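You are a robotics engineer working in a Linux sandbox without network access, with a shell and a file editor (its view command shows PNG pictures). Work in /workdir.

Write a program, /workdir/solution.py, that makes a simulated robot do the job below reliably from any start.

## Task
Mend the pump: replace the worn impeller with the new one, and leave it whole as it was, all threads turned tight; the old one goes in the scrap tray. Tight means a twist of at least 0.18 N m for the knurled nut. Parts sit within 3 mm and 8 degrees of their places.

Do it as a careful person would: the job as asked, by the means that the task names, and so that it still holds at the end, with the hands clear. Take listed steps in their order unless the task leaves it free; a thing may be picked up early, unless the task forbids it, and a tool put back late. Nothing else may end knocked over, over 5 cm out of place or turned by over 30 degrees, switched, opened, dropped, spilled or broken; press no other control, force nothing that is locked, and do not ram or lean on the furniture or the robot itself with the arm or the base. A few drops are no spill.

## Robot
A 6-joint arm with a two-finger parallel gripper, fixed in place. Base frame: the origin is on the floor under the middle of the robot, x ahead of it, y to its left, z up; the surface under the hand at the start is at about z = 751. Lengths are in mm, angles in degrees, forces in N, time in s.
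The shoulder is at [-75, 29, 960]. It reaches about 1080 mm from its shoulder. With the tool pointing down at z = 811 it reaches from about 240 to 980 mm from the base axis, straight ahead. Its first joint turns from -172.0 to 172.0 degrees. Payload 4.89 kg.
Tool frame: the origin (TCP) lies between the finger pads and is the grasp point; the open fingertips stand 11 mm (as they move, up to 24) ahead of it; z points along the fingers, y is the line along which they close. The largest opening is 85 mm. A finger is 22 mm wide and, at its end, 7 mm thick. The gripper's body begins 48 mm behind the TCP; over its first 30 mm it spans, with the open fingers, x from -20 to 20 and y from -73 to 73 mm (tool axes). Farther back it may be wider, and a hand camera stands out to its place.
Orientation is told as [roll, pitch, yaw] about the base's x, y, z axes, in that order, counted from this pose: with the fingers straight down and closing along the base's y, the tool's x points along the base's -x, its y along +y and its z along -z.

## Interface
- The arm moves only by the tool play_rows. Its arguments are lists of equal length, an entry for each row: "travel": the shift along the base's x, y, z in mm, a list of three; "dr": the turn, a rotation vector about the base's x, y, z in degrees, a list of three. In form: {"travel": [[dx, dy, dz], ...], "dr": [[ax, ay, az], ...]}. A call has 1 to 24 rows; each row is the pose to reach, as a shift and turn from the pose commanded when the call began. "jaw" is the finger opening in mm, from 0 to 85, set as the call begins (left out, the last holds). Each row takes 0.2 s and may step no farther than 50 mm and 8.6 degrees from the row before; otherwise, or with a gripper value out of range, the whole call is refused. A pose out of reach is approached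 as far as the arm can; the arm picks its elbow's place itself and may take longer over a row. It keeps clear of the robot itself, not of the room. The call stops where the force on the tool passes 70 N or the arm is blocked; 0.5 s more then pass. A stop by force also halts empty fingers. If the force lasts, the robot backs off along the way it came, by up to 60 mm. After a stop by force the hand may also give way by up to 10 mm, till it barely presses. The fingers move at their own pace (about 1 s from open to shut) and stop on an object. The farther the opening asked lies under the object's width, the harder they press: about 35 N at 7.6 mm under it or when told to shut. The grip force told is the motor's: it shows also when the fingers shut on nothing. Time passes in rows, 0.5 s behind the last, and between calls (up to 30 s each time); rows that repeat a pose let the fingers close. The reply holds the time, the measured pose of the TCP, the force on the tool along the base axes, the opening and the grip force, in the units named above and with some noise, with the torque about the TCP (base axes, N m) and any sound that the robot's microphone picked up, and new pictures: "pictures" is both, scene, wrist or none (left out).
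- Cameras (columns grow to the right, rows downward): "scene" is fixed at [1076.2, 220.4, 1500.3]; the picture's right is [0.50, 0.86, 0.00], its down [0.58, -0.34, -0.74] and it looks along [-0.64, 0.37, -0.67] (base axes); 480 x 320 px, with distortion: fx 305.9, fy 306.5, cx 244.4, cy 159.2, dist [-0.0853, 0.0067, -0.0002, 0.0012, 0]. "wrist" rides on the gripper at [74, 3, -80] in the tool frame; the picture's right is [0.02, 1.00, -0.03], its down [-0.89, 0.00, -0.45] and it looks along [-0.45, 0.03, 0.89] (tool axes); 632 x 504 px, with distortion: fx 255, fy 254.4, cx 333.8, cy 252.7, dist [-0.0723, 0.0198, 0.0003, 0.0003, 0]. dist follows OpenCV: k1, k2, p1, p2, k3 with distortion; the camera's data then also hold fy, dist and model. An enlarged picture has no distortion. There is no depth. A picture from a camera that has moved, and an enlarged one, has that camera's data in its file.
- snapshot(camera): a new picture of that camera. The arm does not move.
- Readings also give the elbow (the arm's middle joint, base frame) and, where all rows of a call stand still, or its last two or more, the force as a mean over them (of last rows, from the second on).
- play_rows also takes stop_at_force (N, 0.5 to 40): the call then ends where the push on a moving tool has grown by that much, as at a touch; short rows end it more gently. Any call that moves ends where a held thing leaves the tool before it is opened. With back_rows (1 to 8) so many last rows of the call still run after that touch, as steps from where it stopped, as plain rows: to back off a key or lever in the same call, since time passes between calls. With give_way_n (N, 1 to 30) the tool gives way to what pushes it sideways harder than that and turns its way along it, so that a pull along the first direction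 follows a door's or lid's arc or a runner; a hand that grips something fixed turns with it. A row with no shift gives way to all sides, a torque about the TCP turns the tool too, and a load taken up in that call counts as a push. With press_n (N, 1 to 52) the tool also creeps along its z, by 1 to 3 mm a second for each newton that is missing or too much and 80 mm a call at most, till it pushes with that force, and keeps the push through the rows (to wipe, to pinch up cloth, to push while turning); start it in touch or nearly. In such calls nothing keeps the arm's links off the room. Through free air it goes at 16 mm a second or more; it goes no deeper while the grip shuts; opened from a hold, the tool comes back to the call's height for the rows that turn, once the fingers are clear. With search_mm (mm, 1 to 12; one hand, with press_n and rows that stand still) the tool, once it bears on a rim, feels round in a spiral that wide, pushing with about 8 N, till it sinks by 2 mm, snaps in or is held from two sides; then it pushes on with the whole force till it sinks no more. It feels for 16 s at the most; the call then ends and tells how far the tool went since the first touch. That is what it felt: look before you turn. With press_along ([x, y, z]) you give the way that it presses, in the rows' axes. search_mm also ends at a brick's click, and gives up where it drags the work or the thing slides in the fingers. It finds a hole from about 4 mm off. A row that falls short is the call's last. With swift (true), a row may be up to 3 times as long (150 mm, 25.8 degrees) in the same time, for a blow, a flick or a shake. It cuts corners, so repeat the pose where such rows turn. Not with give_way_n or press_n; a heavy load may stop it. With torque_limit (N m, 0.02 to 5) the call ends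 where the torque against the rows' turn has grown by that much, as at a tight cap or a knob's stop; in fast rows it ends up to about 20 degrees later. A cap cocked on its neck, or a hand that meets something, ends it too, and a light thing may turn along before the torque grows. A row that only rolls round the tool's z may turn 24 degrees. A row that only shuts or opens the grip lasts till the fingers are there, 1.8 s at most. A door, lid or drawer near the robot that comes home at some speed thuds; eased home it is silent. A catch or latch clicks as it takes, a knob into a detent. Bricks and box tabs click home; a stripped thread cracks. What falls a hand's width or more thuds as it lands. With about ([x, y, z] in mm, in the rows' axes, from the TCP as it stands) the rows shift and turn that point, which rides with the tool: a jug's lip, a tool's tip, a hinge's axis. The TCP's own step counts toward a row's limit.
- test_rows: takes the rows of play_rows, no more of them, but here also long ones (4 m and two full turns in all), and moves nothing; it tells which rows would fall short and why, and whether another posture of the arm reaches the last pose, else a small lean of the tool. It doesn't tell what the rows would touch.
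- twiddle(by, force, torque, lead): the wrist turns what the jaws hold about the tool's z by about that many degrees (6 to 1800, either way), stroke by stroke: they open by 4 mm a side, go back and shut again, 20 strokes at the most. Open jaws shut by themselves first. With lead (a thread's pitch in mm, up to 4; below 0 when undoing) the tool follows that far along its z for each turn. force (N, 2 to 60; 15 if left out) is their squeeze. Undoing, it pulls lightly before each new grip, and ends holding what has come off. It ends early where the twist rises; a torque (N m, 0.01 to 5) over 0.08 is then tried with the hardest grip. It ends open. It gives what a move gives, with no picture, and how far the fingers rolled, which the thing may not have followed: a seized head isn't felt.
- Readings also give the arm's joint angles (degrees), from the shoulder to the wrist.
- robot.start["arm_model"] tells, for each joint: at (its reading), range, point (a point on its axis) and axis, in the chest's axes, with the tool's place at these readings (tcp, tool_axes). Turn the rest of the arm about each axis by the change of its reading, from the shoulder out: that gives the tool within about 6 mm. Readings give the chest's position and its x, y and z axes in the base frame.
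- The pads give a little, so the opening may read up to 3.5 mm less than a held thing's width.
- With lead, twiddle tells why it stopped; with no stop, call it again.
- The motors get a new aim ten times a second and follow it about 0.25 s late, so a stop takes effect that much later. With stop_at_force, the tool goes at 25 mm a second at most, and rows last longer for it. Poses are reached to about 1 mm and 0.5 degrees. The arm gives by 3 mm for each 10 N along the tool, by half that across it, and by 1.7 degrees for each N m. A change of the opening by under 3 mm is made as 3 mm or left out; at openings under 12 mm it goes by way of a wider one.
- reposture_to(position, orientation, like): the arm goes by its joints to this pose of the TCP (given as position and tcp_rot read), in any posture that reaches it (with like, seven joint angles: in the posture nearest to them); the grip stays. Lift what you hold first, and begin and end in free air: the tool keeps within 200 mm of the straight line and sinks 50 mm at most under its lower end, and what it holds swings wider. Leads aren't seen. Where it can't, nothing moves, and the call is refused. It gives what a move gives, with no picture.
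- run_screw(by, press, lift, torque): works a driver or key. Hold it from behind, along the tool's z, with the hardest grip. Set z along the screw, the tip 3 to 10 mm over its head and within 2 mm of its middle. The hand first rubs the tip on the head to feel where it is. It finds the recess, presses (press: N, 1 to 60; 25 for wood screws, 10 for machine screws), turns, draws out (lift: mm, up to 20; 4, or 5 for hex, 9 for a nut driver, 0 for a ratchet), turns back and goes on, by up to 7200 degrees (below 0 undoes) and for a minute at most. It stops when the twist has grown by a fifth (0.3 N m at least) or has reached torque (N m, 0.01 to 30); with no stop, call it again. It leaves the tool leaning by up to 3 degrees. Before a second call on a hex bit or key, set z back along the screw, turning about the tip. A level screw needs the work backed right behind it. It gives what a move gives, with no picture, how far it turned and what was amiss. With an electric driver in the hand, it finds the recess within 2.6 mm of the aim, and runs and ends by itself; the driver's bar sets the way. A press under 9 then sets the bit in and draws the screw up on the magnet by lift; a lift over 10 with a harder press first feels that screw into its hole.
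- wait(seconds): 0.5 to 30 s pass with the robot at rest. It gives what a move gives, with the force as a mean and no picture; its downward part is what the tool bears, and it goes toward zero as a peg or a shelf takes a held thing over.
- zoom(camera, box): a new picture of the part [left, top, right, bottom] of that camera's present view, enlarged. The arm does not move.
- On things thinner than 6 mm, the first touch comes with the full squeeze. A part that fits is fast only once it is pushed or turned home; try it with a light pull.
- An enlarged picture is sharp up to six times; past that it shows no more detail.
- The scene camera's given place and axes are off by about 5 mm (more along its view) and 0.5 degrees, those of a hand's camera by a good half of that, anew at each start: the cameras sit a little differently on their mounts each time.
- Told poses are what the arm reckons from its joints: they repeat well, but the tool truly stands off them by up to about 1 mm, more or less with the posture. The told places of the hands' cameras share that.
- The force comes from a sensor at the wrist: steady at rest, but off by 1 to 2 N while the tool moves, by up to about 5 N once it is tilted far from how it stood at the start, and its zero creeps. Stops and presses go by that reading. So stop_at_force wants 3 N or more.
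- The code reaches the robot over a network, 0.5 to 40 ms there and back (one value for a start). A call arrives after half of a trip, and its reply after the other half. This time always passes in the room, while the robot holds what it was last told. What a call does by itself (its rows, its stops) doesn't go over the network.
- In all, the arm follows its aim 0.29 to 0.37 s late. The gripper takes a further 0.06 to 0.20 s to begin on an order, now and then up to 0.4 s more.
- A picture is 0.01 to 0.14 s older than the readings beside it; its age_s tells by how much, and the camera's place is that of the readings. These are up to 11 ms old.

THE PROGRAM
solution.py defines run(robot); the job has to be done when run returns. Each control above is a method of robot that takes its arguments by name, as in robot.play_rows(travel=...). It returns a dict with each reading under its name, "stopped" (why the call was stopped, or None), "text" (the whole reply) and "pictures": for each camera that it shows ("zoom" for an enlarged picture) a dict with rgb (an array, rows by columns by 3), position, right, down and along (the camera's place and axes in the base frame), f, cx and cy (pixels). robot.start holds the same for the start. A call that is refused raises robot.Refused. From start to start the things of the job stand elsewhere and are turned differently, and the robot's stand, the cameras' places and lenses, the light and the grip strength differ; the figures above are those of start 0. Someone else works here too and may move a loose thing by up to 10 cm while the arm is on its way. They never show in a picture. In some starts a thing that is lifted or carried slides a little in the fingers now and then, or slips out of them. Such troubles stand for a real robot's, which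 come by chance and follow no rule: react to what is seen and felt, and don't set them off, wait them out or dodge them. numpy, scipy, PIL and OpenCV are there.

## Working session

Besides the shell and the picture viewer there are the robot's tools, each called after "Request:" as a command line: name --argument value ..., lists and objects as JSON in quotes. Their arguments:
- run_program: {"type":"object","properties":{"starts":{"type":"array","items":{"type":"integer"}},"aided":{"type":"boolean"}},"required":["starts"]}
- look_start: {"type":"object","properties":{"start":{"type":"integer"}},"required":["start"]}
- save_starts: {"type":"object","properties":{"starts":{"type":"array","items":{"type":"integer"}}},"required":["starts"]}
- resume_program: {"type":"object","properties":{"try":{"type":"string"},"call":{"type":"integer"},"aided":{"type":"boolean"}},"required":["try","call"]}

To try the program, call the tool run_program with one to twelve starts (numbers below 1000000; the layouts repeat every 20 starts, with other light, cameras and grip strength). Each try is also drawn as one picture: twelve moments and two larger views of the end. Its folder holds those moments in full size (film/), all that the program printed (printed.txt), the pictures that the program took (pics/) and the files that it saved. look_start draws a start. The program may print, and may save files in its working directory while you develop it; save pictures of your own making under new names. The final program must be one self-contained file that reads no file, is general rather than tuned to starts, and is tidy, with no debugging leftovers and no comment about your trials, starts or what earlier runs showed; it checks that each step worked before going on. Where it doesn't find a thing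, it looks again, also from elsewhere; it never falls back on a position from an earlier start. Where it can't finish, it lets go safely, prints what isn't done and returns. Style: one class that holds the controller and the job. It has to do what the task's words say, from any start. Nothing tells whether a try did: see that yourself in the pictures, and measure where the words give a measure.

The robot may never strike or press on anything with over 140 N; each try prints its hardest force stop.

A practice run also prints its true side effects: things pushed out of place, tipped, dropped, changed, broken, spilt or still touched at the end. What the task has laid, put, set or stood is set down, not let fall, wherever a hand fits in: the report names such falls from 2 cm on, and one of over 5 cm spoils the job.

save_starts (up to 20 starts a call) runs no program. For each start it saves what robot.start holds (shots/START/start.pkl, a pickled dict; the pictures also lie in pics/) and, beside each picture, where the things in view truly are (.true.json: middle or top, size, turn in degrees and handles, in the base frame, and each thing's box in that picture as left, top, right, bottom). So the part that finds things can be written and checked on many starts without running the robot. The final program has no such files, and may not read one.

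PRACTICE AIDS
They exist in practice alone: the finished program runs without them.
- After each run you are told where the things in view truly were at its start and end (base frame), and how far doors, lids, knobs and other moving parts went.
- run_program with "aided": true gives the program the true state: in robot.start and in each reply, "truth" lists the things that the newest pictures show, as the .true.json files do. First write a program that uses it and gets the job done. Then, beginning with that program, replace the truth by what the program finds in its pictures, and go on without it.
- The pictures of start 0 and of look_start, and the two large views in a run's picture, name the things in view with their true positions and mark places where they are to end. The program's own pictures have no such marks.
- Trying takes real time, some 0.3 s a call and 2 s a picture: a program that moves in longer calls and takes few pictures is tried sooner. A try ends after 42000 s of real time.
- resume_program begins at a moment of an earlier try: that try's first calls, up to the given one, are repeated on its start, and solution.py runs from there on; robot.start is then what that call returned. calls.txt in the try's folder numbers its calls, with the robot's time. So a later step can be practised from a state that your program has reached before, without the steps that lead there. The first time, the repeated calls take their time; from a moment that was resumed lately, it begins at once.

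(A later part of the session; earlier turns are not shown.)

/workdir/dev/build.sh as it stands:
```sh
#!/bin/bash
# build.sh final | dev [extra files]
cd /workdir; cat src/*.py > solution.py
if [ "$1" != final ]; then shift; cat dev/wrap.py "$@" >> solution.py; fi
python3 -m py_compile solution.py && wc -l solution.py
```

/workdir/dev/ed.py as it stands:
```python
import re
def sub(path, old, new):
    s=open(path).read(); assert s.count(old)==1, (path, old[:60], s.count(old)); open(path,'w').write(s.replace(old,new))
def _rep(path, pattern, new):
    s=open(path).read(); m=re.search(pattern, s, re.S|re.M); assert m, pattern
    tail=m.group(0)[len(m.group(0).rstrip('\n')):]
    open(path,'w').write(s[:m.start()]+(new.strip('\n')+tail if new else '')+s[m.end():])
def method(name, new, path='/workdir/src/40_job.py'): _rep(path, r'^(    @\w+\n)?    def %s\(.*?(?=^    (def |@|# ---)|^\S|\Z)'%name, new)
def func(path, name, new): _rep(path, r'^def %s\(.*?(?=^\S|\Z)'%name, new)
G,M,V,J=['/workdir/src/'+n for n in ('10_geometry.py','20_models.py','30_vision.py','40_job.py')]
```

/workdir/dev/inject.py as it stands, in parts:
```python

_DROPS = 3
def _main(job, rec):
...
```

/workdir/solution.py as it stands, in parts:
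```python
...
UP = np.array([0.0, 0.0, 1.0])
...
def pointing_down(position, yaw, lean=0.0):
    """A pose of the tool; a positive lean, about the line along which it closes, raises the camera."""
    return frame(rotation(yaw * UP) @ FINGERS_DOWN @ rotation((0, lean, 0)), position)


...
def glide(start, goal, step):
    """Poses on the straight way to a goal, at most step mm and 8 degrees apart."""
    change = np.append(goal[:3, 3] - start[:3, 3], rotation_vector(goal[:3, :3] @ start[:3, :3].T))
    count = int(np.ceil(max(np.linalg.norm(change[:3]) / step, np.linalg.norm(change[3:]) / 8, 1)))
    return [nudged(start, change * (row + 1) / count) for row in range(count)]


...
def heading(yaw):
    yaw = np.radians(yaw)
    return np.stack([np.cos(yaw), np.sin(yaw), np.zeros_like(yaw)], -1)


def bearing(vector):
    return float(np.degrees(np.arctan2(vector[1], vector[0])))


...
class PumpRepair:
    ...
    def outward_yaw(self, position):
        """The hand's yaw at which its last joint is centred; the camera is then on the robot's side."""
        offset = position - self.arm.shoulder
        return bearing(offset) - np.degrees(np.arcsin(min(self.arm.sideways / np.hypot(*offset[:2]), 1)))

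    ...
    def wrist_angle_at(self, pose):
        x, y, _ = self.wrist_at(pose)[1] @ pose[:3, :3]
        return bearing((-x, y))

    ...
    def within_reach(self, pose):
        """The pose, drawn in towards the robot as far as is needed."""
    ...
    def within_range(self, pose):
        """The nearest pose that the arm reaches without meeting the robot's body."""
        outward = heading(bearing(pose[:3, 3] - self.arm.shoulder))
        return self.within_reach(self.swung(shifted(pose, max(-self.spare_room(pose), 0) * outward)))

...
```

View /workdir/runs/023_start123/film.png

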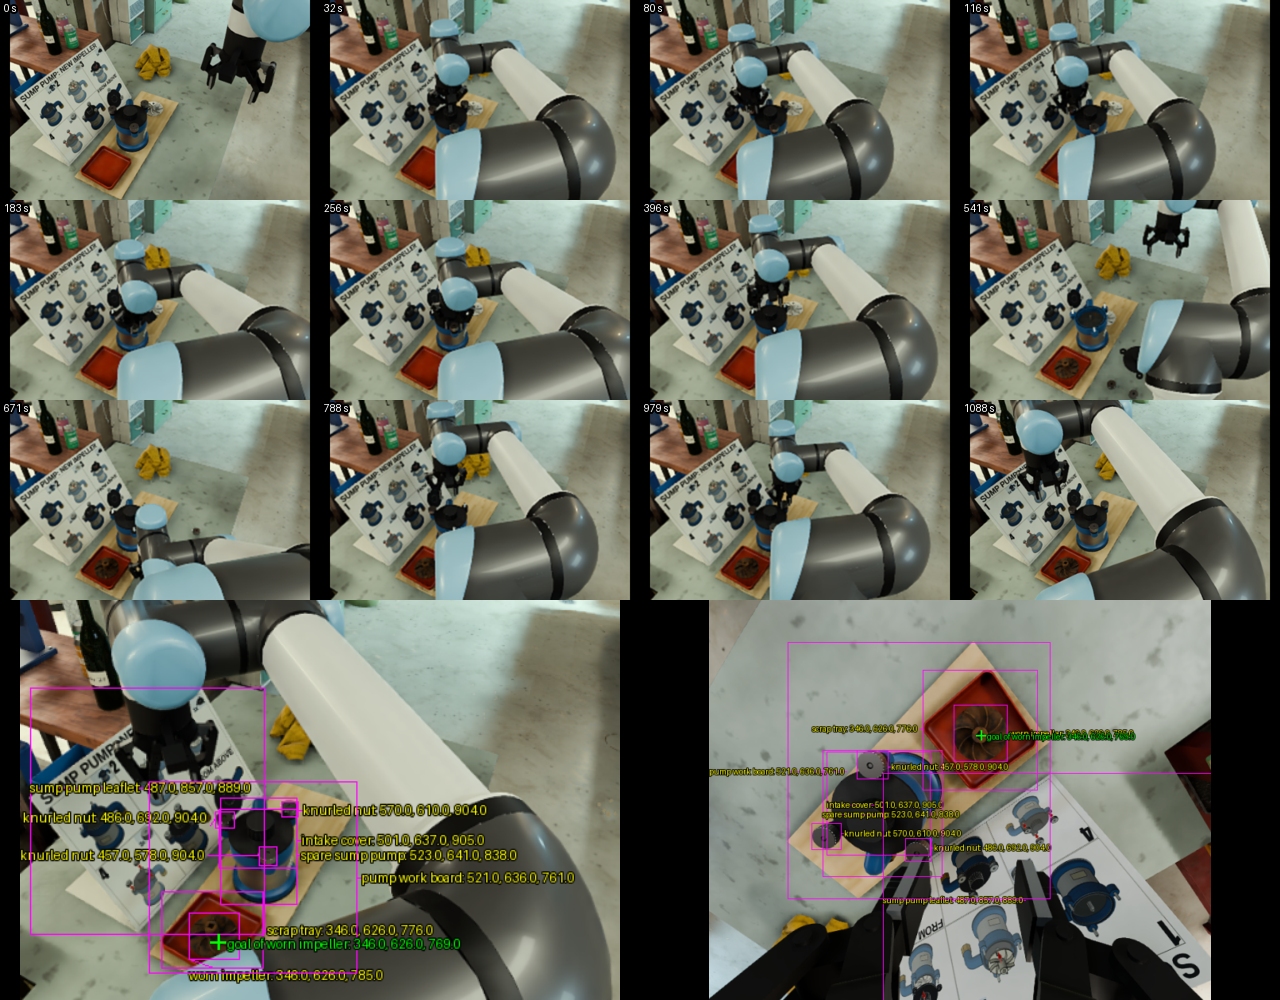

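```bash
cd /workdir && cat > /tmp/e.py <<'EOF'
import sys; sys.path.insert(0,'/workdir/dev')
from ed import *
method('way_round','''
    def way_round(self, start, end):
        """Poses between two others that keep the hand in reach and off the robot, and its last joint in range."""
        def polar(pose):
            offset = pose[:3, 3] - self.arm.shoulder
            return np.array([np.hypot(*offset[:2]), bearing(offset), offset[2], self.wrist_angle_at(pose)])

        change, way = np.abs(polar(end) - polar(start)), [start]
        for radius, angle, rise, wrist in np.linspace(polar(start), polar(end),
                                                      int(max(change[1] / 25, change[3] / 120)) + 2)[1:-1]:
            position = self.arm.shoulder + radius * heading(angle) + rise * UP
            way += glide(way[-1], self.within_range(pointing_down(position, self.outward_yaw(position) - wrist)), 34)
        return [self.within_reach(pose) for pose in (way + glide(way[-1], end, 34))[1:-1]]
''')
EOF
python3 /tmp/e.py && dev/build.sh final && awk 'length>120 {print FILENAME": "FNR": "length}' solution.py; n=$(grep -n "c339 t" runs/023_start123/log.txt | head -1 | cut -d: -f1); sed -n "$n,+110p" runs/023_start123/log.txt | grep -v "fit pic\|zoom pic\|afar\|^>" | cut -c1-200 | sed -n 6,50p; grep -n -B34 -A14 "twist_up False" runs/023_start124/log.txt | cut -c1-190 | sed -E 's/\[[^]]*\]/ /g' | awk '{printf "%s\n",$0}' | cut -c1-110
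```

```text
1721 solution.py
  c347 t 543.8 6 [-123.8  137.8   -0.1] [-0.1  0.3 13.4]  -> [603.6, 610.5, 1085.1] [0.0, 0.0, 39.6] j -0.7 F [0.3, -0.3, -0.4] Tz -0.02 gap 84.7 0.1 
  c348 t 544.7 1 [0. 0. 0.] [0. 0. 0.]  -> [603.8, 610.5, 1085.2] [0.0, -0.1, 40.1] j -1.2 F [0.3, -0.7, -0.6] Tz -0.02 gap 84.7 0.0 
< sight new impeller [623.88 644.84 764.59] yaw 91.2 tilt 0.2 
< identify new impeller [623.88 644.84 764.59] yaw 91.2 tilt 0.2 
< choose_grip (45, -36, 0, 0)
  c351 t 548.6 1 [0. 0. 0.] [0. 0. 0.] {'jaw': 39.37151740105591} -> [603.8, 610.5, 1085.2] [0.0, -0.1, 40.1] j -1.2 F [0.2, -0.8, -0.2] Tz -0.02 gap 40.0 0.0 
  c352 t 552.0 13 [  41.    14.3 -114.3] [40.3 -1.3 92.6]  -> [645.1, 625.0, 970.5] [0.5, -35.9, 135.6] j -111.0 F [-0.1, 0.7, 1.3] Tz 0.0 gap 40.0 0.1 
  c353 t 557.1 22 [ -0.2  -0.1 -98.1] [ 0.3 -0.1  0.2] {'stop_at_force': 5} -> [644.8, 624.6, 873.2] [0.2, -35.9, 136.1] j -111.5 F [-0.4, 0.4, 1.3] Tz -0.04 gap 40.0 0.1 
  c354 t 559.6 9 [ -0.1  -0.1 -40.2] [ 0.1 -0.1  0.1] {'stop_at_force': 5} -> [644.9, 624.8, 833.1] [0.1, -35.9, 136.2] j -111.5 F [-0.4, 0.8, 1.2] Tz -0.01 gap 40.0 0.0 
  c355 t 560.5 1 [0. 0. 0.] [0. 0. 0.]  -> [644.8, 624.8, 833.1] [0.1, -35.9, 136.2] j -111.5 F [-0.1, 0.9, 1.5] Tz 0.01 gap 40.0 0.1 
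< sight new impeller [623.9  644.41 764.84] yaw 91.1 tilt 0.0 
  c357 t 561.7 2 [ -5.2   4.5 -10.5] [ 0.1  0.  -0.1]  -> [639.9, 629.2, 822.4] [-0.3, -35.8, 136.5] j -111.0 F [-0.3, 0.2, 1.0] Tz -0.03 gap 40.0 0.1 
  c358 t 563.6 6 [-10.    9.4 -18.3] [-0.   0.3 -0.2] {'stop_at_force': 5} -> [629.2, 638.5, 804.0] [0.1, -36.4, 136.2] j -110.2 F [-0.5, 0.3, 1.0] Tz -0.06 gap 40.0 0.2 
  c359 t 565.2 1 [0. 0. 0.] [0. 0. 0.] {'jaw': 0} -> [629.2, 638.5, 804.1] [0.1, -36.4, 136.2] j -110.2 F [-0.4, 0.0, 1.2] Tz -0.06 gap 23.5 39.9 
  c360 t 567.3 7 [ 12.9 -12.3  24.1] [0. 0. 0.] {'stop_at_force': 12} -> [642.4, 625.5, 828.6] [0.1, -36.4, 136.2] j -111.6 F [-0.9, 0.7, 0.7] Tz -0.08 gap 23.5 39.9 
  c361 t 572.0 20 [-205.1  -93.2  275.7] [-40.6   0.2 -90. ]  -> [436.7, 532.9, 1103.6] [-0.3, 0.0, 42.8] j 0.2 F [0.9, 0.5, -0.9] Tz -0.01 gap 23.5 39.7 
  c362 t 572.9 1 [0. 0. 0.] [0. 0. 0.]  -> [436.9, 533.0, 1103.7] [-0.3, -0.1, 42.8] j 0.2 F [1.0, -0.2, -0.8] Tz -0.02 gap 23.5 39.6 
  c363 snapshot pic 65 
< free_spot [279.82 454.09 755.52]
  c364 t 576.5 13 [-163.2  -78.3 -255.1] [ 12.2 -30.3 -41.6]  -> [274.4, 454.7, 848.5] [0.1, -31.7, 0.1] j 58.2 F [0.4, -2.4, 0.0] Tz 0.2 gap 23.5 39.8 
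  c365 t 577.4 1 [-0.7  0.  -1.9] [-0.1 -0.3 -0.2]  -> [273.5, 454.2, 846.8] [0.1, -31.6, 0.1] j 58.2 F [0.2, -2.7, -0.6] Tz 0.24 gap 23.5 39.6 
  c366 t 579.9 9 [  0.2   0.5 -40.2] [-0.1 -0.4 -0.2] {'stop_at_force': 5} -> [273.4, 455.3, 807.0] [0.0, -32.3, -0.2] j 58.9 F [0.6, -2.4, -0.2] Tz 0.21 gap 23.5 39.8 
  c367 t 582.1 11 [  0.3  -0.6 -20.4] [0.  0.3 0.2] {'stop_at_force': 5} -> [273.6, 455.2, 797.6] [-0.1, -32.3, -0.3] j 59.0 F [0.4, -2.6, -0.8] Tz 0.21 gap 23.5 39.6 stopped in row 8: the force on th
  c368 t 583.2 1 [0. 0. 0.] [0. 0. 0.] {'jaw': 37.37151740105591} -> [273.6, 455.1, 797.7] [-0.1, -32.3, 0.2] j 58.4 F [1.1, -2.3, -0.3] Tz 0.18 gap 37.7 0.1 
  c369 t 584.8 4 [-18.7  -0.   29.6] [0. 0. 0.]  -> [254.9, 454.6, 827.4] [-0.1, -32.3, 0.2] j 60.7 F [0.5, -2.6, -0.1] Tz 0.18 gap 37.7 0.1 
  c370 t 585.7 1 [0. 0. 0.] [0. 0. 0.]  -> [255.1, 454.7, 827.4] [-0.1, -32.3, 0.2] j 60.7 F [0.9, -2.5, -0.3] Tz 0.18 gap 37.7 0.1 
< sight new impeller [280.46 455.15 756.73] yaw -45.3 tilt 0.1 
  c372 t 586.7 1 [0. 0. 0.] [0. 0. 0.] {'jaw': 40.0} -> [255.0, 454.7, 827.4] [-0.1, -32.3, 0.2] j 60.7 F [0.5, -2.2, -0.2] Tz 0.16 gap 40.3 0.1 
  c373 t 590.6 16 [273.7 196.  153.5] [-12.5  30.6  43.2]  -> [528.8, 651.0, 980.2] [-0.3, 0.1, 44.3] j 0.4 F [0.1, -0.3, -0.5] Tz -0.02 gap 40.3 0.0 
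  c374 t 591.5 1 [0. 0. 0.] [0. 0. 0.]  -> [528.7, 651.2, 980.7] [-0.3, -0.1, 44.3] j 0.4 F [0.0, -0.4, -0.7] Tz -0.02 gap 40.3 0.1 
< sight_pump [503.96 625.61 888.64] yaw 16.5 tilt 0.0 lifts [7. 7. 7.]
< choose_grip (90, 0, 0, 0)
  c376 t 595.6 16 [-248.2 -196.1 -151.6] [0.1 0.3 0.4]  -> [280.5, 455.2, 829.5] [0.1, 0.3, 44.8] j 3.9 F [0.6, -0.2, -0.1] Tz 0.01 gap 40.3 0.1 
  c377 t 596.5 1 [0. 0. 0.] [0. 0. 0.]  -> [280.4, 455.1, 829.5] [0.1, 0.2, 44.8] j 3.9 F [0.6, 0.1, -0.2] Tz 0.01 gap 40.3 0.0 
< sight new impeller [280.77 455.52 756.38] yaw -45.2 tilt 0.0 
  c379 t 597.7 2 [  0.4   0.4 -12.9] [ 0.1 -0.2 -0. ]  -> [280.7, 455.2, 816.4] [0.1, 0.3, 44.8] j 3.9 F [0.2, 0.0, -0.6] Tz -0.01 gap 40.3 0.0 
  c380 t 599.6 6 [  0.1   0.3 -22.7] [ 0.1 -0.3 -0. ] {'stop_at_force': 5} -> [281.0, 455.6, 793.7] [0.0, -0.3, 44.8] j 4.0 F [0.3, -0.6, 0.2] Tz 0.0 gap 40.3 0.1 
  c381 t 601.1 1 [0. 0. 0.] [0. 0. 0.] {'jaw': 0} -> [281.0, 455.6, 793.7] [0.0, -0.3, 44.8] j 3.9 F [0.2, -0.5, 0.2] Tz 0.0 gap 23.2 40.2 
  c382 t 603.0 6 [-0.1 -0.1 30. ] [0. 0. 0.] {'stop_at_force': 12} -> [281.1, 455.6, 823.5] [0.0, -0.3, 44.8] j 3.9 F [0.3, 0.3, -0.9] Tz -0.04 gap 23.2 39.8 
  c383 t 604.0 1 [0. 0. 0.] [0. 0. 0.]  -> [281.1, 455.5, 823.5] [0.0, -0.3, 44.8] j 3.9 F [0.1, 0.3, -0.9] Tz -0.03 gap 23.2 40.2 
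< sight new impeller [280.83 455.2  786.67] yaw -45.3 tilt 0.1 
< check_hold in_hand [ 0.59 -0.02 36.83] yaw -89.9 tilt 179.7
  c385 t 608.2 17 [223.2 170.3 137. ] [ -0.1  -0.  -28.1]  -> [504.2, 625.8, 961.2] [-0.2, -0.4, 16.8] j 27.9 F [0.3, -0.2, -0.4] Tz -0.01 gap 23.2 40.1 
  c386 t 609.1 1 [0. 0. 0.] [0. 0. 0.]  -> [504.2, 625.8, 961.2] [-0.2, -0.4, 16.8] j 27.9 F [0.3, -0.1, -0.7] Tz -0.01 gap 23.2 39.7 
< sight new impeller [504.2  625.38 924.29] yaw -73.2 tilt 0.2 
738-  c450 t 707.2 1     {'jaw': 39.034750125343436} ->     j -121.7 F   Tz 0.02 gap 38.9 0.0 
739-  c451 t 708.0 1      ->     j -121.7 F   Tz 0.02 gap 38.9 0.1 
740-  c452 t 708.8 1      ->     j -121.7 F   Tz 0.02 gap 38.9 0.0 
741-  c453 t 709.6 1      ->     j -121.7 F   Tz 0.02 gap 38.9 0.1 
742-  c454 t 710.4 1      ->     j -121.5 F   Tz 0.02 gap 38.9 0.0 
743-  c455 t 711.8 1     {'jaw': 0} ->     j -121.5 F   Tz 0.0 gap 27.2 36.5 
744-  c456 t 712.6 1      ->     j -119.5 F   Tz 0.06 gap 27.2 36.7 
745-  c457 t 713.4 1      ->     j -117.6 F   Tz 0.05 gap 27.2 36.9 
746-  c458 t 714.2 1      ->     j -115.6 F   Tz 0.05 gap 27.2 37.1 
747-  c459 t 715.0 1      ->     j -113.5 F   Tz 0.04 gap 27.2 37.1 
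748-  c460 t 715.8 1      ->     j -111.6 F   Tz 0.06 gap 27.2 36.5 
749-  c461 t 716.6 1      ->     j -109.4 F   Tz 0.06 gap 27.2 36.7 
750-  c462 t 717.4 1      ->     j -107.5 F   Tz 0.08 gap 27.2 36.3 
751-  c463 t 718.2 1      ->     j -105.6 F   Tz 0.05 gap 27.2 37.5 
752-  c464 t 719.0 1      ->     j -103.6 F   Tz 0.06 gap 27.2 36.8 
753-  c465 t 719.9 1      ->     j -101.6 F   Tz 0.06 gap 27.2 36.8 
754-  c466 t 720.6 1      ->     j -99.7 F   Tz 0.06 gap 27.2 36.9 
755-  c467 t 721.5 1      ->     j -97.6 F   Tz 0.04 gap 27.2 36.7 
756-  c468 t 722.2 1      ->     j -95.6 F   Tz 0.07 gap 27.2 36.9 
757-  c469 t 723.1 1      ->     j -93.4 F   Tz 0.06 gap 27.2 36.8 
758-  c470 t 723.9 1      ->     j -91.5 F   Tz 0.06 gap 27.2 37.2 
759-  c471 t 724.7 1      ->     j -89.5 F   Tz 0.06 gap 27.2 36.7 
760-  c472 t 725.5 1      ->     j -87.5 F   Tz 0.04 gap 27.2 36.6 
761-  c473 t 726.3 1      ->     j -85.7 F   Tz 0.07 gap 27.2 36.8 
762-  c474 t 727.1 1      ->     j -83.5 F   Tz 0.08 gap 27.2 37.0 
763-  c475 t 727.9 1      ->     j -81.6 F   Tz 0.05 gap 27.2 36.7 
764-  c476 t 728.7 1      ->     j -79.4 F   Tz 0.05 gap 27.2 37.2 
765-  c477 t 729.5 1      ->     j -77.3 F   Tz 0.06 gap 27.2 36.9 
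766-  c478 t 730.3 1      ->     j -75.2 F   Tz 0.04 gap 27.2 37.4 
767-  c479 t 731.1 1      ->     j -73.2 F   Tz 0.06 gap 27.2 37.0 
768-  c480 t 731.9 1      ->     j -71.3 F   Tz 0.05 gap 27.2 36.4 
769-  c481 t 732.7 1      ->     j -69.4 F   Tz 0.06 gap 27.2 36.2 
770-  c482 t 733.5 1      ->     j -67.4 F   Tz 0.06 gap 27.2 36.8 
771-  c483 t 734.3 1      ->     j -65.5 F   Tz 0.08 gap 27.2 36.2 
772:< twist_up False
773-  c484 t 735.8 1     {'jaw': 39.034750125343436} ->     j -65.5 F   Tz 0.01 gap 38.9 0.0 
774-  c485 t 737.4 5      ->     j -160.3 F   Tz 0.0 gap 38.9 0.1 
775-  c486 t 738.6 1     {'jaw': 0} ->     j -159.9 F   Tz 0.01 gap 26.9 36.3 
776-  c487 t 743.2 14     {'torque_limit': 0.1} ->     j 160.3 F   Tz 0.05 gap 25.2 36.7 
777-  c488 t 744.8 1     {'jaw': 39.034750125343436} ->     j 160.5 F   Tz 0.02 gap 39.2 0.0 
778-  c489 t 748.2 14      ->     j -160.5 F   Tz 0.03 gap 39.2 0.1 
779-  c490 t 749.0 1      ->     j -159.9 F   Tz 0.02 gap 39.2 0.1 
780-  c491 t 750.2 1     {'jaw': 0} ->     j -159.8 F   Tz -0.01 gap 25.2 37.1 
781-  c492 t 756.0 14     {'torque_limit': 0.1} ->     j 160.3 F   Tz 0.04 gap 25.2 36.5 
782-  c493 t 757.4 1     {'jaw': 39.034750125343436} ->     j 160.2 F   Tz 0.01 gap 39.2 0.0 
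783-  c494 t 760.8 14      ->     j -160.1 F   Tz 0.03 gap 39.2 0.1 
784-  c495 t 762.0 1     {'jaw': 0} ->     j -160.2 F   Tz 0.04 gap 25.2 36.9 
785-  c496 t 766.0 14     {'torque_limit': 0.1} ->     j 160.1 F   Tz 0.04 gap 25.2 36.7 
786-  c497 t 767.2 1     {'jaw': 39.034750125343436} ->     j 160.1 F   Tz 0.03 gap 39.2 0.0 
```

```bash
cd /workdir && sed -i 's/^_DROPS = 3/_DROPS = 2/' dev/inject.py && dev/build.sh dev dev/inject.py
```

```text
1817 solution.py
```

Request:
run_program --starts '[77,78,79,81,83,85,88,90]' --aided true

```text
start 77: the program ran to its end; ended at 1346 s after 879 calls; force stops 0; side effects: none; picture: runs/024_start77/film.png
truly, at the start (base frame, mm): new impeller middle [889.0, 500.0, 777.0], turned -21.0 degrees; intake cover middle [649.0, 545.0, 887.0], turned -18.0 degrees; knurled nut middle [665.0, 593.0, 886.0], turned 128.0 degrees; knurled nut middle [587.0, 523.0, 886.0], turned -18.0 degrees; knurled nut middle [686.0, 491.0, 887.0], turned 158.0 degrees; scrap top [476.0, 536.0, 767.0], turned 6.0 degrees
truly, at the end (base frame, mm): intake cover middle [648.0, 544.0, 887.0], turned -18.0 degrees; knurled nut middle [664.0, 592.0, 886.0], turned 143.0 degrees; knurled nut middle [586.0, 522.0, 886.0], turned 6.0 degrees; knurled nut middle [686.0, 490.0, 886.0], turned 91.0 degrees; worn impeller middle [476.0, 535.0, 781.0], turned 1.0 degrees; scrap top [476.0, 536.0, 767.0], turned 6.0 degrees; spare sump pump middle [666.0, 536.0, 828.0], turned -18.0 degrees; sump pump leaflet middle [582.0, 759.0, 887.0], turned -1.0 degrees; scrap tray middle [476.0, 536.0, 773.0], turned 6.0 degrees; pump work board middle [635.0, 524.0, 758.0], turned -6.0 degrees
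DROP ('second nut', 'take') 31
take off nut 2: the second nut slipped out of the fingers
DROP ('worn impeller', 'put') 9
put the worn impeller in the tray: the worn impeller slipped out of the fingers
DROP ('cover', 'put the cover') 1
put the cover back: the cover slipped out of the fingers
DROP ('first nut', 'screw') 53
screw on nut 1: the first nut slipped out of the fingers
screw on nut 1: the first nut slipped out of the fingers
The pump is mended.

start 78: the program ran to its end; ended at 3203 s after 2039 calls; force stops 0; side effects: sp nut3 on the floor; picture: runs/024_start78/film.png
truly, at the start (base frame, mm): new impeller middle [651.0, 634.0, 776.0], turned 33.0 degrees; intake cover middle [408.0, 648.0, 885.0], turned -8.0 degrees; knurled nut middle [415.0, 697.0, 883.0], turned -8.0 degrees; knurled nut middle [352.0, 616.0, 883.0], turned -8.0 degrees; knurled nut middle [454.0, 601.0, 884.0], turned -38.0 degrees; scrap top [260.0, 631.0, 766.0], turned -86.0 degrees; spare sump pump middle [427.0, 643.0, 826.0], turned -8.0 degrees; pump work board middle [417.0, 651.0, 758.0], turned 6.0 degrees
truly, at the end (base frame, mm): new impeller middle [651.0, 634.0, 776.0], turned 33.0 degrees; intake cover middle [408.0, 648.0, 885.0], turned -8.0 degrees; knurled nut middle [303.0, 478.0, 761.0], turned 67.0 degrees; knurled nut middle [564.0, 490.0, 761.0], turned -127.0 degrees; scrap top [260.0, 631.0, 766.0], turned -86.0 degrees; spare sump pump middle [428.0, 643.0, 826.0], turned -8.0 degrees; sump pump leaflet middle [389.0, 889.0, 886.0], turned 11.0 degrees; pump work board middle [417.0, 651.0, 758.0], turned 6.0 degrees; scrap tray middle [260.0, 631.0, 773.0], turned -86.0 degrees
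truly, parts that move: shaker clamp pad slides from 0 (shut) to 8 (open) mm: 0 at the start, 0 to 0 on the way, 0 at the end; shaker cradle slides from -8 (shut) to 8 (open) mm: -0 at the start, -0 to -0 on the way, -0 at the end; shaker start button slides from 0 (shut) to 4 (open) mm: -0 at the start, -0 to -0 on the way, -0 at the end
take off nut 1: the first nut slipped out of the fingers
DROP ('second nut', 'take') 18
take off nut 2: the second nut slipped out of the fingers
DROP ('third nut', 'take') 40
take off nut 3: the third nut slipped out of the fingers
take off nut 3: the third nut lies so that the fingers cannot get at it
take off nut 3: the third nut lies so that the fingers cannot get at it
take off nut 3: the third nut lies so that the fingers cannot get at it
take off nut 3: the third nut lies so that the fingers cannot get at it
n rows],
       ~~~~~~~~~^^^^^^^^^^^^^^^^^^^^^^^^^^^^^^^^^^^^^^^^^^^^^^
                 [rotation_vector(row[:3, :3] @ origin[:3, :3].T) for row in rows], **options):
                 ^^^^^^^^^^^^^^^^^^^^^^^^^^^^^^^^^^^^^^^^^^^^^^^^^^^^^^^^^^^^^^^^^^^^^^^^^^^^^
  File "solution.py", line 782, in play
    self.reading = self.robot.play_rows(travel=np.asarray(shifts, float).tolist(),
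                   ~~~~~~~~~~~~~~~~~~~~^^^^^^^^^^^^^^^^^^^^^^^^^^^^^^^^^^^^^^^^^^^
                                        dr=np.asarray(turns, float).tolist(), **options)
                                        ^^^^^^^^^^^^^^^^^^^^^^^^^^^^^^^^^^^^^^^^^^^^^^^^
  File "solution.py", line 1815, in play_rows
    return real(**kw)
  File "solution.py", line 1737, in call
    if rep.get('t', 0) > 3200: raise TimeoutError('dev cap')
                               ^^^^^^^^^^^^^^^^^^^^^^^^^^^^^
TimeoutError: dev cap

start 79: the program ran to its end; ended at 3205 s after 1922 calls; force stops 0; side effects: sp nut2 on the floor; picture: runs/024_start79/film.png
truly, at the start (base frame, mm): new impeller middle [836.0, 215.0, 773.0], turned -123.0 degrees; intake cover middle [722.0, 354.0, 891.0], turned -32.0 degrees; knurled nut middle [751.0, 400.0, 890.0], turned 137.0 degrees; knurled nut middle [652.0, 348.0, 891.0], turned 59.0 degrees; knurled nut middle [746.0, 288.0, 889.0], turned -32.0 degrees; scrap top [599.0, 474.0, 761.0], turned 44.0 degrees; spare sump pump middle [739.0, 341.0, 827.0], turned -32.0 degrees
truly, at the end (base frame, mm): intake cover middle [723.0, 354.0, 891.0], turned -32.0 degrees; knurled nut middle [752.0, 400.0, 889.0], turned -43.0 degrees; knurled nut middle [489.0, 373.0, 757.0], turned 7.0 degrees; worn impeller middle [601.0, 472.0, 777.0], turned -15.0 degrees; scrap top [600.0, 473.0, 761.0], turned 44.0 degrees; scrap tray middle [600.0, 473.0, 768.0], turned 44.0 degrees; spare sump pump middle [739.0, 341.0, 827.0], turned -32.0 degrees; pump work board middle [745.0, 350.0, 753.0], turned -44.0 degrees
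DROP ('first nut', 'take') 1
take off nut 1: the first nut slipped out of the fingers
DROP ('worn impeller', 'put') 1
put the worn impeller in the tray: the worn impeller slipped out of the fingers
put the worn impeller in the tray: the worn impeller sticks
DROP ('new impeller', 'fit') 1
fit the new impeller: the new impeller slipped out of the fingers
DROP ('second nut', 'screw') 1
screw on nut 2: the second nut slipped out of the fingers
screw on nut 2: the second nut slipped out of the fingers
screw on nut 2: the second nut lies so that the fingers cannot get at it
screw on nut 2: the second nut lies so that the fingers cannot get at it
screw on nut 2: the second nut lies so that the fingers cannot get at it
n rows],
       ~~~~~~~~~^^^^^^^^^^^^^^^^^^^^^^^^^^^^^^^^^^^^^^^^^^^^^^
                 [rotation_vector(row[:3, :3] @ origin[:3, :3].T) for row in rows], **options):
                 ^^^^^^^^^^^^^^^^^^^^^^^^^^^^^^^^^^^^^^^^^^^^^^^^^^^^^^^^^^^^^^^^^^^^^^^^^^^^^
  File "solution.py", line 782, in play
    self.reading = self.robot.play_rows(travel=np.asarray(shifts, float).tolist(),
                   ~~~~~~~~~~~~~~~~~~~~^^^^^^^^^^^^^^^^^^^^^^^^^^^^^^^^^^^^^^^^^^^
                                        dr=np.asarray(turns, float).tolist(), **options)
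                                        ^^^^^^^^^^^^^^^^^^^^^^^^^^^^^^^^^^^^^^^^^^^^^^^^
  File "solution.py", line 1815, in play_rows
    return real(**kw)
  File "solution.py", line 1737, in call
    if rep.get('t', 0) > 3200: raise TimeoutError('dev cap')
                               ^^^^^^^^^^^^^^^^^^^^^^^^^^^^^
TimeoutError: dev cap

start 81: the program ran to its end; ended at 1081 s after 637 calls; force stops 0; side effects: sp cover on the floor; picture: runs/024_start81/film.png
truly, at the start (base frame, mm): new impeller middle [744.0, 427.0, 777.0], turned -81.0 degrees; intake cover middle [532.0, 511.0, 893.0], turned -14.0 degrees; knurled nut middle [546.0, 563.0, 893.0], turned 119.0 degrees; knurled nut middle [469.0, 484.0, 893.0], turned -166.0 degrees; knurled nut middle [576.0, 457.0, 891.0], turned -14.0 degrees; scrap top [366.0, 520.0, 765.0], turned -27.0 degrees; spare sump pump middle [552.0, 504.0, 830.0], turned -14.0 degrees; scrap tray middle [366.0, 520.0, 772.0], turned -27.0 degrees; pump work board middle [531.0, 519.0, 757.0], turned -4.0 degrees
truly, at the end (base frame, mm): new impeller middle [744.0, 427.0, 777.0], turned -81.0 degrees; knurled nut middle [379.0, 366.0, 761.0], turned -38.0 degrees; knurled nut middle [642.0, 321.0, 761.0], turned -158.0 degrees; knurled nut middle [622.0, 241.0, 761.0], turned 82.0 degrees; worn impeller middle [530.0, 501.0, 875.0], turned -14.0 degrees; scrap top [366.0, 519.0, 765.0], turned -27.0 degrees; sump pump leaflet middle [442.0, 746.0, 885.0], turned -4.0 degrees; scrap tray middle [366.0, 519.0, 772.0], turned -27.0 degrees; spare sump pump middle [552.0, 504.0, 830.0], turned -14.0 degrees
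DROP ('first nut', 'take') 8
take off nut 1: the first nut slipped out of the fingers
take off nut 2: the second nut slipped out of the fingers
DROP ('third nut', 'take') 58
take off nut 3: the third nut slipped out of the fingers
DROP ('cover', 'take') 32
take off the cover: the cover slipped out of the fingers
take off the cover: the cover is nowhere to be seen
Not done: take off the cover; put the worn impeller in the tray; fit the new impeller; put the cover back; screw on nut 1; screw on nut 2; screw on nut 3; tighten nut 1; tighten nut 2; tighten nut 3; see that the worn impeller is still in the tray

start 83: the program ran to its end; ended at 1496 s after 994 calls; force stops 0; side effects: none; picture: runs/024_start83/film.png
truly, at the start (base frame, mm): new impeller middle [688.0, 646.0, 781.0], turned 90.0 degrees; intake cover middle [501.0, 636.0, 905.0], turned 16.0 degrees; knurled nut middle [485.0, 691.0, 905.0], turned 119.0 degrees; knurled nut middle [457.0, 576.0, 905.0], turned 127.0 degrees; knurled nut middle [570.0, 610.0, 905.0], turned 151.0 degrees; scrap top [346.0, 625.0, 769.0], turned 3.0 degrees
truly, at the end (base frame, mm): intake cover middle [496.0, 615.0, 905.0], turned 137.0 degrees; knurled nut middle [483.0, 688.0, 904.0], turned -100.0 degrees; knurled nut middle [457.0, 574.0, 904.0], turned 108.0 degrees; knurled nut middle [569.0, 608.0, 904.0], turned 75.0 degrees; worn impeller middle [345.0, 628.0, 785.0], turned 10.0 degrees; scrap top [345.0, 627.0, 769.0], turned 2.0 degrees; spare sump pump middle [522.0, 638.0, 838.0], turned 17.0 degrees; scrap tray middle [345.0, 627.0, 776.0], turned 2.0 degrees; sump pump leaflet middle [487.0, 856.0, 889.0], turned 3.0 degrees; pump work board middle [520.0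, 634.0, 761.0], turned 6.0 degrees
DROP ('first nut', 'take') 1
take off nut 1: the first nut slipped out of the fingers
take off nut 2: the second nut slipped out of the fingers
DROP ('worn impeller', 'put') 21
put the worn impeller in the tray: the worn impeller slipped out of the fingers
DROP ('cover', 'put the cover') 34
put the cover back: the cover slipped out of the fingers
put the cover back: the cover is not home
DROP ('second nut', 'screw') 3
screw on nut 2: the second nut slipped out of the fingers
The pump is mended.

start 85: the program ran to its end; ended at 1399 s after 869 calls; force stops 0; side effects: none; picture: runs/024_start85/film.png
truly, at the start (base frame, mm): new impeller middle [703.0, 520.0, 769.0], turned -146.0 degrees; intake cover middle [456.0, 602.0, 885.0], turned -5.0 degrees; knurled nut middle [461.0, 655.0, 883.0], turned -5.0 degrees; knurled nut middle [398.0, 565.0, 884.0], turned -163.0 degrees; knurled nut middle [507.0, 555.0, 884.0], turned -50.0 degrees; scrap top [292.0, 586.0, 758.0], turned 171.0 degrees
truly, at the end (base frame, mm): intake cover middle [455.0, 609.0, 885.0], turned -6.0 degrees; knurled nut middle [459.0, 662.0, 883.0], turned 11.0 degrees; knurled nut middle [396.0, 572.0, 883.0], turned 70.0 degrees; knurled nut middle [505.0, 562.0, 883.0], turned 151.0 degrees; worn impeller middle [290.0, 592.0, 773.0], turned -44.0 degrees; scrap top [290.0, 589.0, 758.0], turned 172.0 degrees; spare sump pump middle [475.0, 605.0, 823.0], turned -5.0 degrees; scrap tray middle [290.0, 589.0, 765.0], turned 172.0 degrees; pump work board middle [474.0, 593.0, 750.0], turned -1.0 degrees; sump pump leaflet middle [538.0, 834.0, 878.0], turned -7.0 degrees
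DROP ('first nut', 'take') 1
take off nut 1: the first nut slipped out of the fingers
DROP ('worn impeller', 'put') 49
put the worn impeller in the tray: the worn impeller slipped out of the fingers
DROP ('cover', 'put the cover') 1
put the cover back: the cover slipped out of the fingers
DROP ('third nut', 'screw') 39
screw on nut 3: the third nut slipped out of the fingers
The pump is mended.

start 88: the program ran to its end; ended at 1299 s after 852 calls; force stops 0; side effects: none; picture: runs/024_start88/film.png
truly, at the start (base frame, mm): new impeller middle [798.0, 503.0, 776.0], turned 174.0 degrees; intake cover middle [584.0, 588.0, 895.0], turned -11.0 degrees; knurled nut middle [595.0, 642.0, 895.0], turned 124.0 degrees; knurled nut middle [520.0, 556.0, 896.0], turned 3.0 degrees; knurled nut middle [632.0, 535.0, 894.0], turned -11.0 degrees; scrap top [430.0, 575.0, 764.0], turned -94.0 degrees; scrap tray middle [430.0, 575.0, 770.0], turned -94.0 degrees
truly, at the end (base frame, mm): intake cover middle [584.0, 590.0, 895.0], turned -12.0 degrees; knurled nut middle [595.0, 644.0, 894.0], turned -110.0 degrees; knurled nut middle [520.0, 559.0, 894.0], turned -140.0 degrees; knurled nut middle [631.0, 536.0, 894.0], turned -83.0 degrees; worn impeller middle [431.0, 577.0, 779.0], turned -1.0 degrees; scrap top [429.0, 576.0, 764.0], turned -95.0 degrees; spare sump pump middle [604.0, 583.0, 831.0], turned -11.0 degrees; scrap tray middle [429.0, 576.0, 770.0], turned -95.0 degrees; pump work board middle [587.0, 591.0, 755.0], turned -2.0 degrees; sump pump leaflet middle [632.0, 833.0, 883.0], turned -3.0 degrees
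DROP ('third nut', 'take') 48
take off nut 3: the third nut slipped out of the fingers
DROP ('cover', 'take') 10
take off the cover: the cover slipped out of the fingers
DROP ('new impeller', 'fit') 18
fit the new impeller: the new impeller slipped out of the fingers
DROP ('first nut', 'screw') 1
screw on nut 1: the first nut slipped out of the fingers
screw on nut 3: the third nut is no longer where it was seen
The pump is mended.

start 90: the program ran to its end; ended at 1227 s after 801 calls; force stops 0; side effects: none; picture: runs/024_start90/film.png
truly, at the start (base frame, mm): new impeller middle [608.0, 580.0, 777.0], turned -80.0 degrees; intake cover middle [376.0, 647.0, 900.0], turned -2.0 degrees; knurled nut middle [379.0, 704.0, 898.0], turned -2.0 degrees; knurled nut middle [316.0, 605.0, 898.0], turned -2.0 degrees; knurled nut middle [433.0, 601.0, 899.0], turned 69.0 degrees; scrap top [220.0, 600.0, 765.0], turned -77.0 degrees
truly, at the end (base frame, mm): intake cover middle [379.0, 645.0, 900.0], turned -2.0 degrees; knurled nut middle [381.0, 701.0, 898.0], turned -4.0 degrees; knurled nut middle [319.0, 602.0, 898.0], turned -175.0 degrees; knurled nut middle [435.0, 598.0, 898.0], turned 154.0 degrees; worn impeller middle [224.0, 601.0, 781.0], turned 14.0 degrees; scrap top [221.0, 599.0, 765.0], turned -77.0 degrees; spare sump pump middle [400.0, 642.0, 834.0], turned -2.0 degrees; scrap tray middle [221.0, 599.0, 772.0], turned -77.0 degrees; sump pump leaflet middle [410.0, 849.0, 885.0], turned 2.0 degrees; pump work board middle [390.0, 620.0, 757.0], turned 1.0 degrees
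DROP ('first nut', 'take') 26
take off nut 1: the first nut slipped out of the fingers
DROP ('second nut', 'take') 1
take off nut 2: the second nut slipped out of the fingers
DROP ('cover', 'take') 1
take off the cover: the cover slipped out of the fingers
DROP ('worn impeller', 'put') 8
put the worn impeller in the tray: the worn impeller slipped out of the fingers
The pump is mended.
```

```bash
cd /workdir && for s in 78 79 81; do echo == $s; n=$(grep -n "^! .*slipped out" runs/024_start$s/log.txt | tail -1 | cut -d: -f1); sed -n "$((n-12)),$((n+3))p" runs/024_start$s/log.txt | grep -v "fit pic\|zoom pic\|^>" | sed -E 's/ +/ /g' | cut -c1-190; tail -n +$n runs/024_start$s/log.txt | grep -E "^< identify" | grep -v None | head -4 | cut -c1-150; done
```

```text
== 78
 c320 t 526.2 7 [-0. -0. 0.4] [ -0.2 -0.6 159.9] -> [454.6, 601.3, 907.1] [-0.2, 0.3, -154.3] j -159.8 F [-0.3, -0.1, -0.5] Tz 0.03 gap 23.6 40.0 
 c321 t 527.2 1 [0. 0. 0.] [0. 0. 0.] {'jaw': 37.32128693255653} -> [454.6, 601.3, 907.1] [-0.2, 0.3, -154.3] j -159.8 F [-0.2, -0.1, -0.3] Tz 0.02 gap 37.2 0.1 
 c322 t 530.6 14 [ 0. 0. -0.] [ 1. 1.7 -319.8] -> [454.8, 602.2, 906.9] [0.1, 0.2, -114.2] j 160.2 F [-0.1, 0.2, -0.1] Tz 0.03 gap 37.2 0.0 
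 c323 t 532.0 1 [0. 0. 0.] [0. 0. 0.] {'jaw': 0} -> [454.8, 602.2, 907.0] [0.1, 0.2, -114.2] j 160.2 F [0.0, 0.2, 0.4] Tz 0.02 gap 23.6 40.1 
 c324 t 534.1 7 [-0. -0. 0.4] [ -0.5 -0.4 160.2] -> [454.3, 601.5, 907.3] [-0.2, -0.3, 46.5] j -0.4 F [-0.2, -1.0, -0.5] Tz 0.04 gap 23.6 39.7 
 c325 t 535.7 5 [0. 0. 5.] [0. 0. 0.] {'stop_at_force': 4} -> [454.3, 601.5, 912.8] [-0.2, -0.3, 46.4] j -0.3 F [0.3, -0.6, -1.2] Tz 0.02 gap 23.6 39.3 
< comes_free True
 c326 t 537.3 4 [-28.8 -17. 36.6] [0. 0. 1.7] -> [425.8, 584.9, 949.7] [-0.2, -0.2, 48.0] j -1.2 F [0.3, -0.2, -1.5] Tz 0.03 gap 23.6 39.4 
 c327 t 538.4 2 [-57.7 -34. 0. ] [0 0 0] {'jaw': 45.32128693255653} -> [368.1, 550.8, 949.4] [-0.2, -0.3, 48.0] j 0.6 F [-0.3, -0.5, -0.7] Tz 0.03 gap 45.6 0.0 
INJECT ('third nut', 'take') 40
! set_down the third nut slipped out of the fingers
 c328 t 540.0 5 [ 0. 0. 41.8] [0. 0. 0.] -> [368.0, 551.0, 991.3] [-0.2, -0.2, 48.0] j 0.6 F [-0.1, -0.8, -0.9] Tz 0.02 gap 45.6 0.0 heard: thud, thud, thud, thud
< identify third nut [402.35 873.6  782.94] yaw 99.9 tilt 121.0 ERR [100.14 388.8   17.83] yaw -0.0 tilt 0
< identify third nut [401.46 874.1  780.8 ] yaw 106.8 tilt 115.9 ERR [ 99.05 388.94  16.3 ] yaw -0.0 tilt 0
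< identify third nut [400.45 875.61 779.66] yaw 90.9 tilt 118.6 ERR [ 98.25 390.65  14.84] yaw 0.0 tilt 0
< identify third nut [400.3  874.99 780.05] yaw 92.6 tilt 117.3 ERR [ 98.2  389.95  15.39] yaw 0.0 tilt 0
== 79
 c753 t 1128.7 22 [ 0.6 -0.2 -96.6] [-0.1 0. 0.2] {'stop_at_force': 5} -> [634.0, -41.6, 860.7] [18.1, -37.8, -22.2] j -3.7 F [1.7, -0.6, 0.0] Tz 0.03 gap 44.0 0.2 
 c754 t 1131.8 12 [ 0.3 -0.1 -52.7] [-0. 0. 0.1] {'stop_at_force': 5} -> [634.3, -41.8, 807.7] [18.0, -37.8, -21.7] j -4.3 F [1.9, -0.8, -0.4] Tz 0.05 gap 44.0 0.2 
 c755 t 1132.6 1 [0. 0. 0.] [0. 0. 0.] -> [634.3, -41.7, 807.7] [18.0, -37.8, -21.7] j -4.2 F [1.7, -0.7, -0.2] Tz 0.06 gap 44.0 0.0 
< sight second nut [677.18 -39.92 761.98] yaw -45.5 tilt 91.3 ERR [ 5.64 -1.22 0.78] yaw 0.0 tilt 90
 c757 t 1133.6 2 [ 11.5 1.1 -11.4] [0.6 3.6 0.5] -> [646.2, -40.1, 796.2] [17.0, -34.0, -20.6] j -4.3 F [1.4, -0.5, -0.4] Tz 0.03 gap 44.0 0.0 
 c758 t 1135.2 5 [ 10.9 1.1 -14.7] [ 0. -0.2 -0.1] {'stop_at_force': 5} -> [657.4, -39.1, 781.8] [17.0, -34.0, -20.6] j -3.6 F [1.6, -0.1, -0.2] Tz 0.02 gap 44.0 0.2 
 c759 t 1136.7 1 [0. 0. 0.] [0. 0. 0.] {'jaw': 0} -> [657.1, -39.0, 781.9] [17.0, -34.4, -21.0] j -3.1 F [2.4, -0.7, 1.1] Tz 0.02 gap 27.6 32.5 
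 c760 t 1138.7 7 [-18.3 -2.4 23.7] [0. 0. 0.] {'stop_at_force': 12} -> [638.7, -41.6, 805.5] [17.0, -34.4, -21.0] j -4.3 F [2.1, -0.7, -0.6] Tz 0.03 gap 0.0 12.4 heard: thud | stopped in row
! pick_up the second nut slipped out of the fingers
! retrieve the second nut slipped out of the fingers
 c761 t 1139.9 1 [0. 0. 0.] [0. 0. 0.] {'jaw': 14.0} -> [638.6, -41.6, 805.6] [17.0, -34.4, -21.0] j -4.3 F [2.2, -0.6, -0.8] Tz 0.03 gap 13.9 0.1 heard: thud, thud
 c762 t 1143.7 16 [ 0. 0. 151.2] [0. 0. 0.] -> [638.4, -41.3, 957.3] [17.0, -34.4, -21.0] j -4.3 F [1.6, -0.7, -1.0] Tz 0.03 gap 13.9 0.0 
< identify second nut [927.33 490.96 749.97] yaw 41.2 tilt 53.8 ERR [ 180.6    95.61 -133.88] yaw 0.0 tilt 0
< identify second nut [889.4  558.7  783.26] yaw 53.3 tilt 19.3 ERR [138.86 161.18 -97.52] yaw 0.0 tilt 0
< identify second nut [890.27 558.49 783.35] yaw 53.4 tilt 18.4 ERR [139.65 160.88 -97.39] yaw 0.0 tilt 0
== 81
 c350 t 578.5 1 [0. 0. 0.] [0. 0. 0.] -> [530.5, 501.2, 947.4] [0.0, -0.1, 16.3] j 19.2 F [0.1, 0.3, -1.3] Tz 0.03 gap 60.4 0.1 
< sight cover [530.19 500.36 877.82] yaw -14.0 tilt 0.2 ERR [-0.31 -0.84 -0.18] yaw 0.0 tilt 0
 c352 t 579.6 2 [ -0.3 -0.8 -14. ] [-0. 0.1 -0.3] -> [530.3, 500.3, 933.0] [-0.1, 0.5, 15.8] j 19.6 F [-0.2, 0.7, -1.4] Tz 0.03 gap 60.4 0.1 
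 c353 t 581.2 5 [ -0.1 0.1 -21.5] [ 0.2 -0.5 0.2] {'stop_at_force': 5} -> [529.9, 500.3, 911.7] [0.1, -0.3, 16.4] j 19.1 F [0.4, 0.8, -1.1] Tz 0.04 gap 60.4 0.0 
 c354 t 583.2 1 [0. 0. 0.] [0. 0. 0.] {'jaw': 0} -> [530.0, 500.2, 911.9] [0.1, -0.3, 16.4] j 19.1 F [0.7, 0.9, 1.3] Tz 0.01 gap 43.6 38.6 
 c355 t 586.3 12 [ 0. 0. 27.6] [0. 0. 0.] {'stop_at_force': 12} -> [529.8, 500.1, 939.1] [0.1, -0.3, 16.4] j 19.1 F [-0.6, 0.3, -2.6] Tz 0.01 gap 43.6 38.4 
 c356 t 587.5 3 [ -4.6 -31.3 19. ] [-0. 0. -0.2] -> [524.5, 468.9, 958.2] [0.1, -0.3, 15.9] j 17.6 F [-0.1, 0.2, -1.8] Tz 0.03 gap 43.6 38.2 
 c357 t 588.6 2 [ -9.3 -62.6 0. ] [0 0 0] {'jaw': 64.35535401533602} -> [516.0, 406.8, 958.5] [0.2, -0.4, 15.9] j 13.1 F [0.9, -0.6, -1.5] Tz 0.03 gap 64.4 0.1 
INJECT ('cover', 'take') 32
! set_down the cover slipped out of the fingers
 c358 t 590.2 5 [ 0. 0. 46.] [0. 0. 0.] -> [515.2, 406.5, 1004.3] [0.1, -0.3, 15.9] j 13.2 F [0.6, 0.7, -2.0] Tz 0.02 gap 64.8 0.0 heard: thud
```

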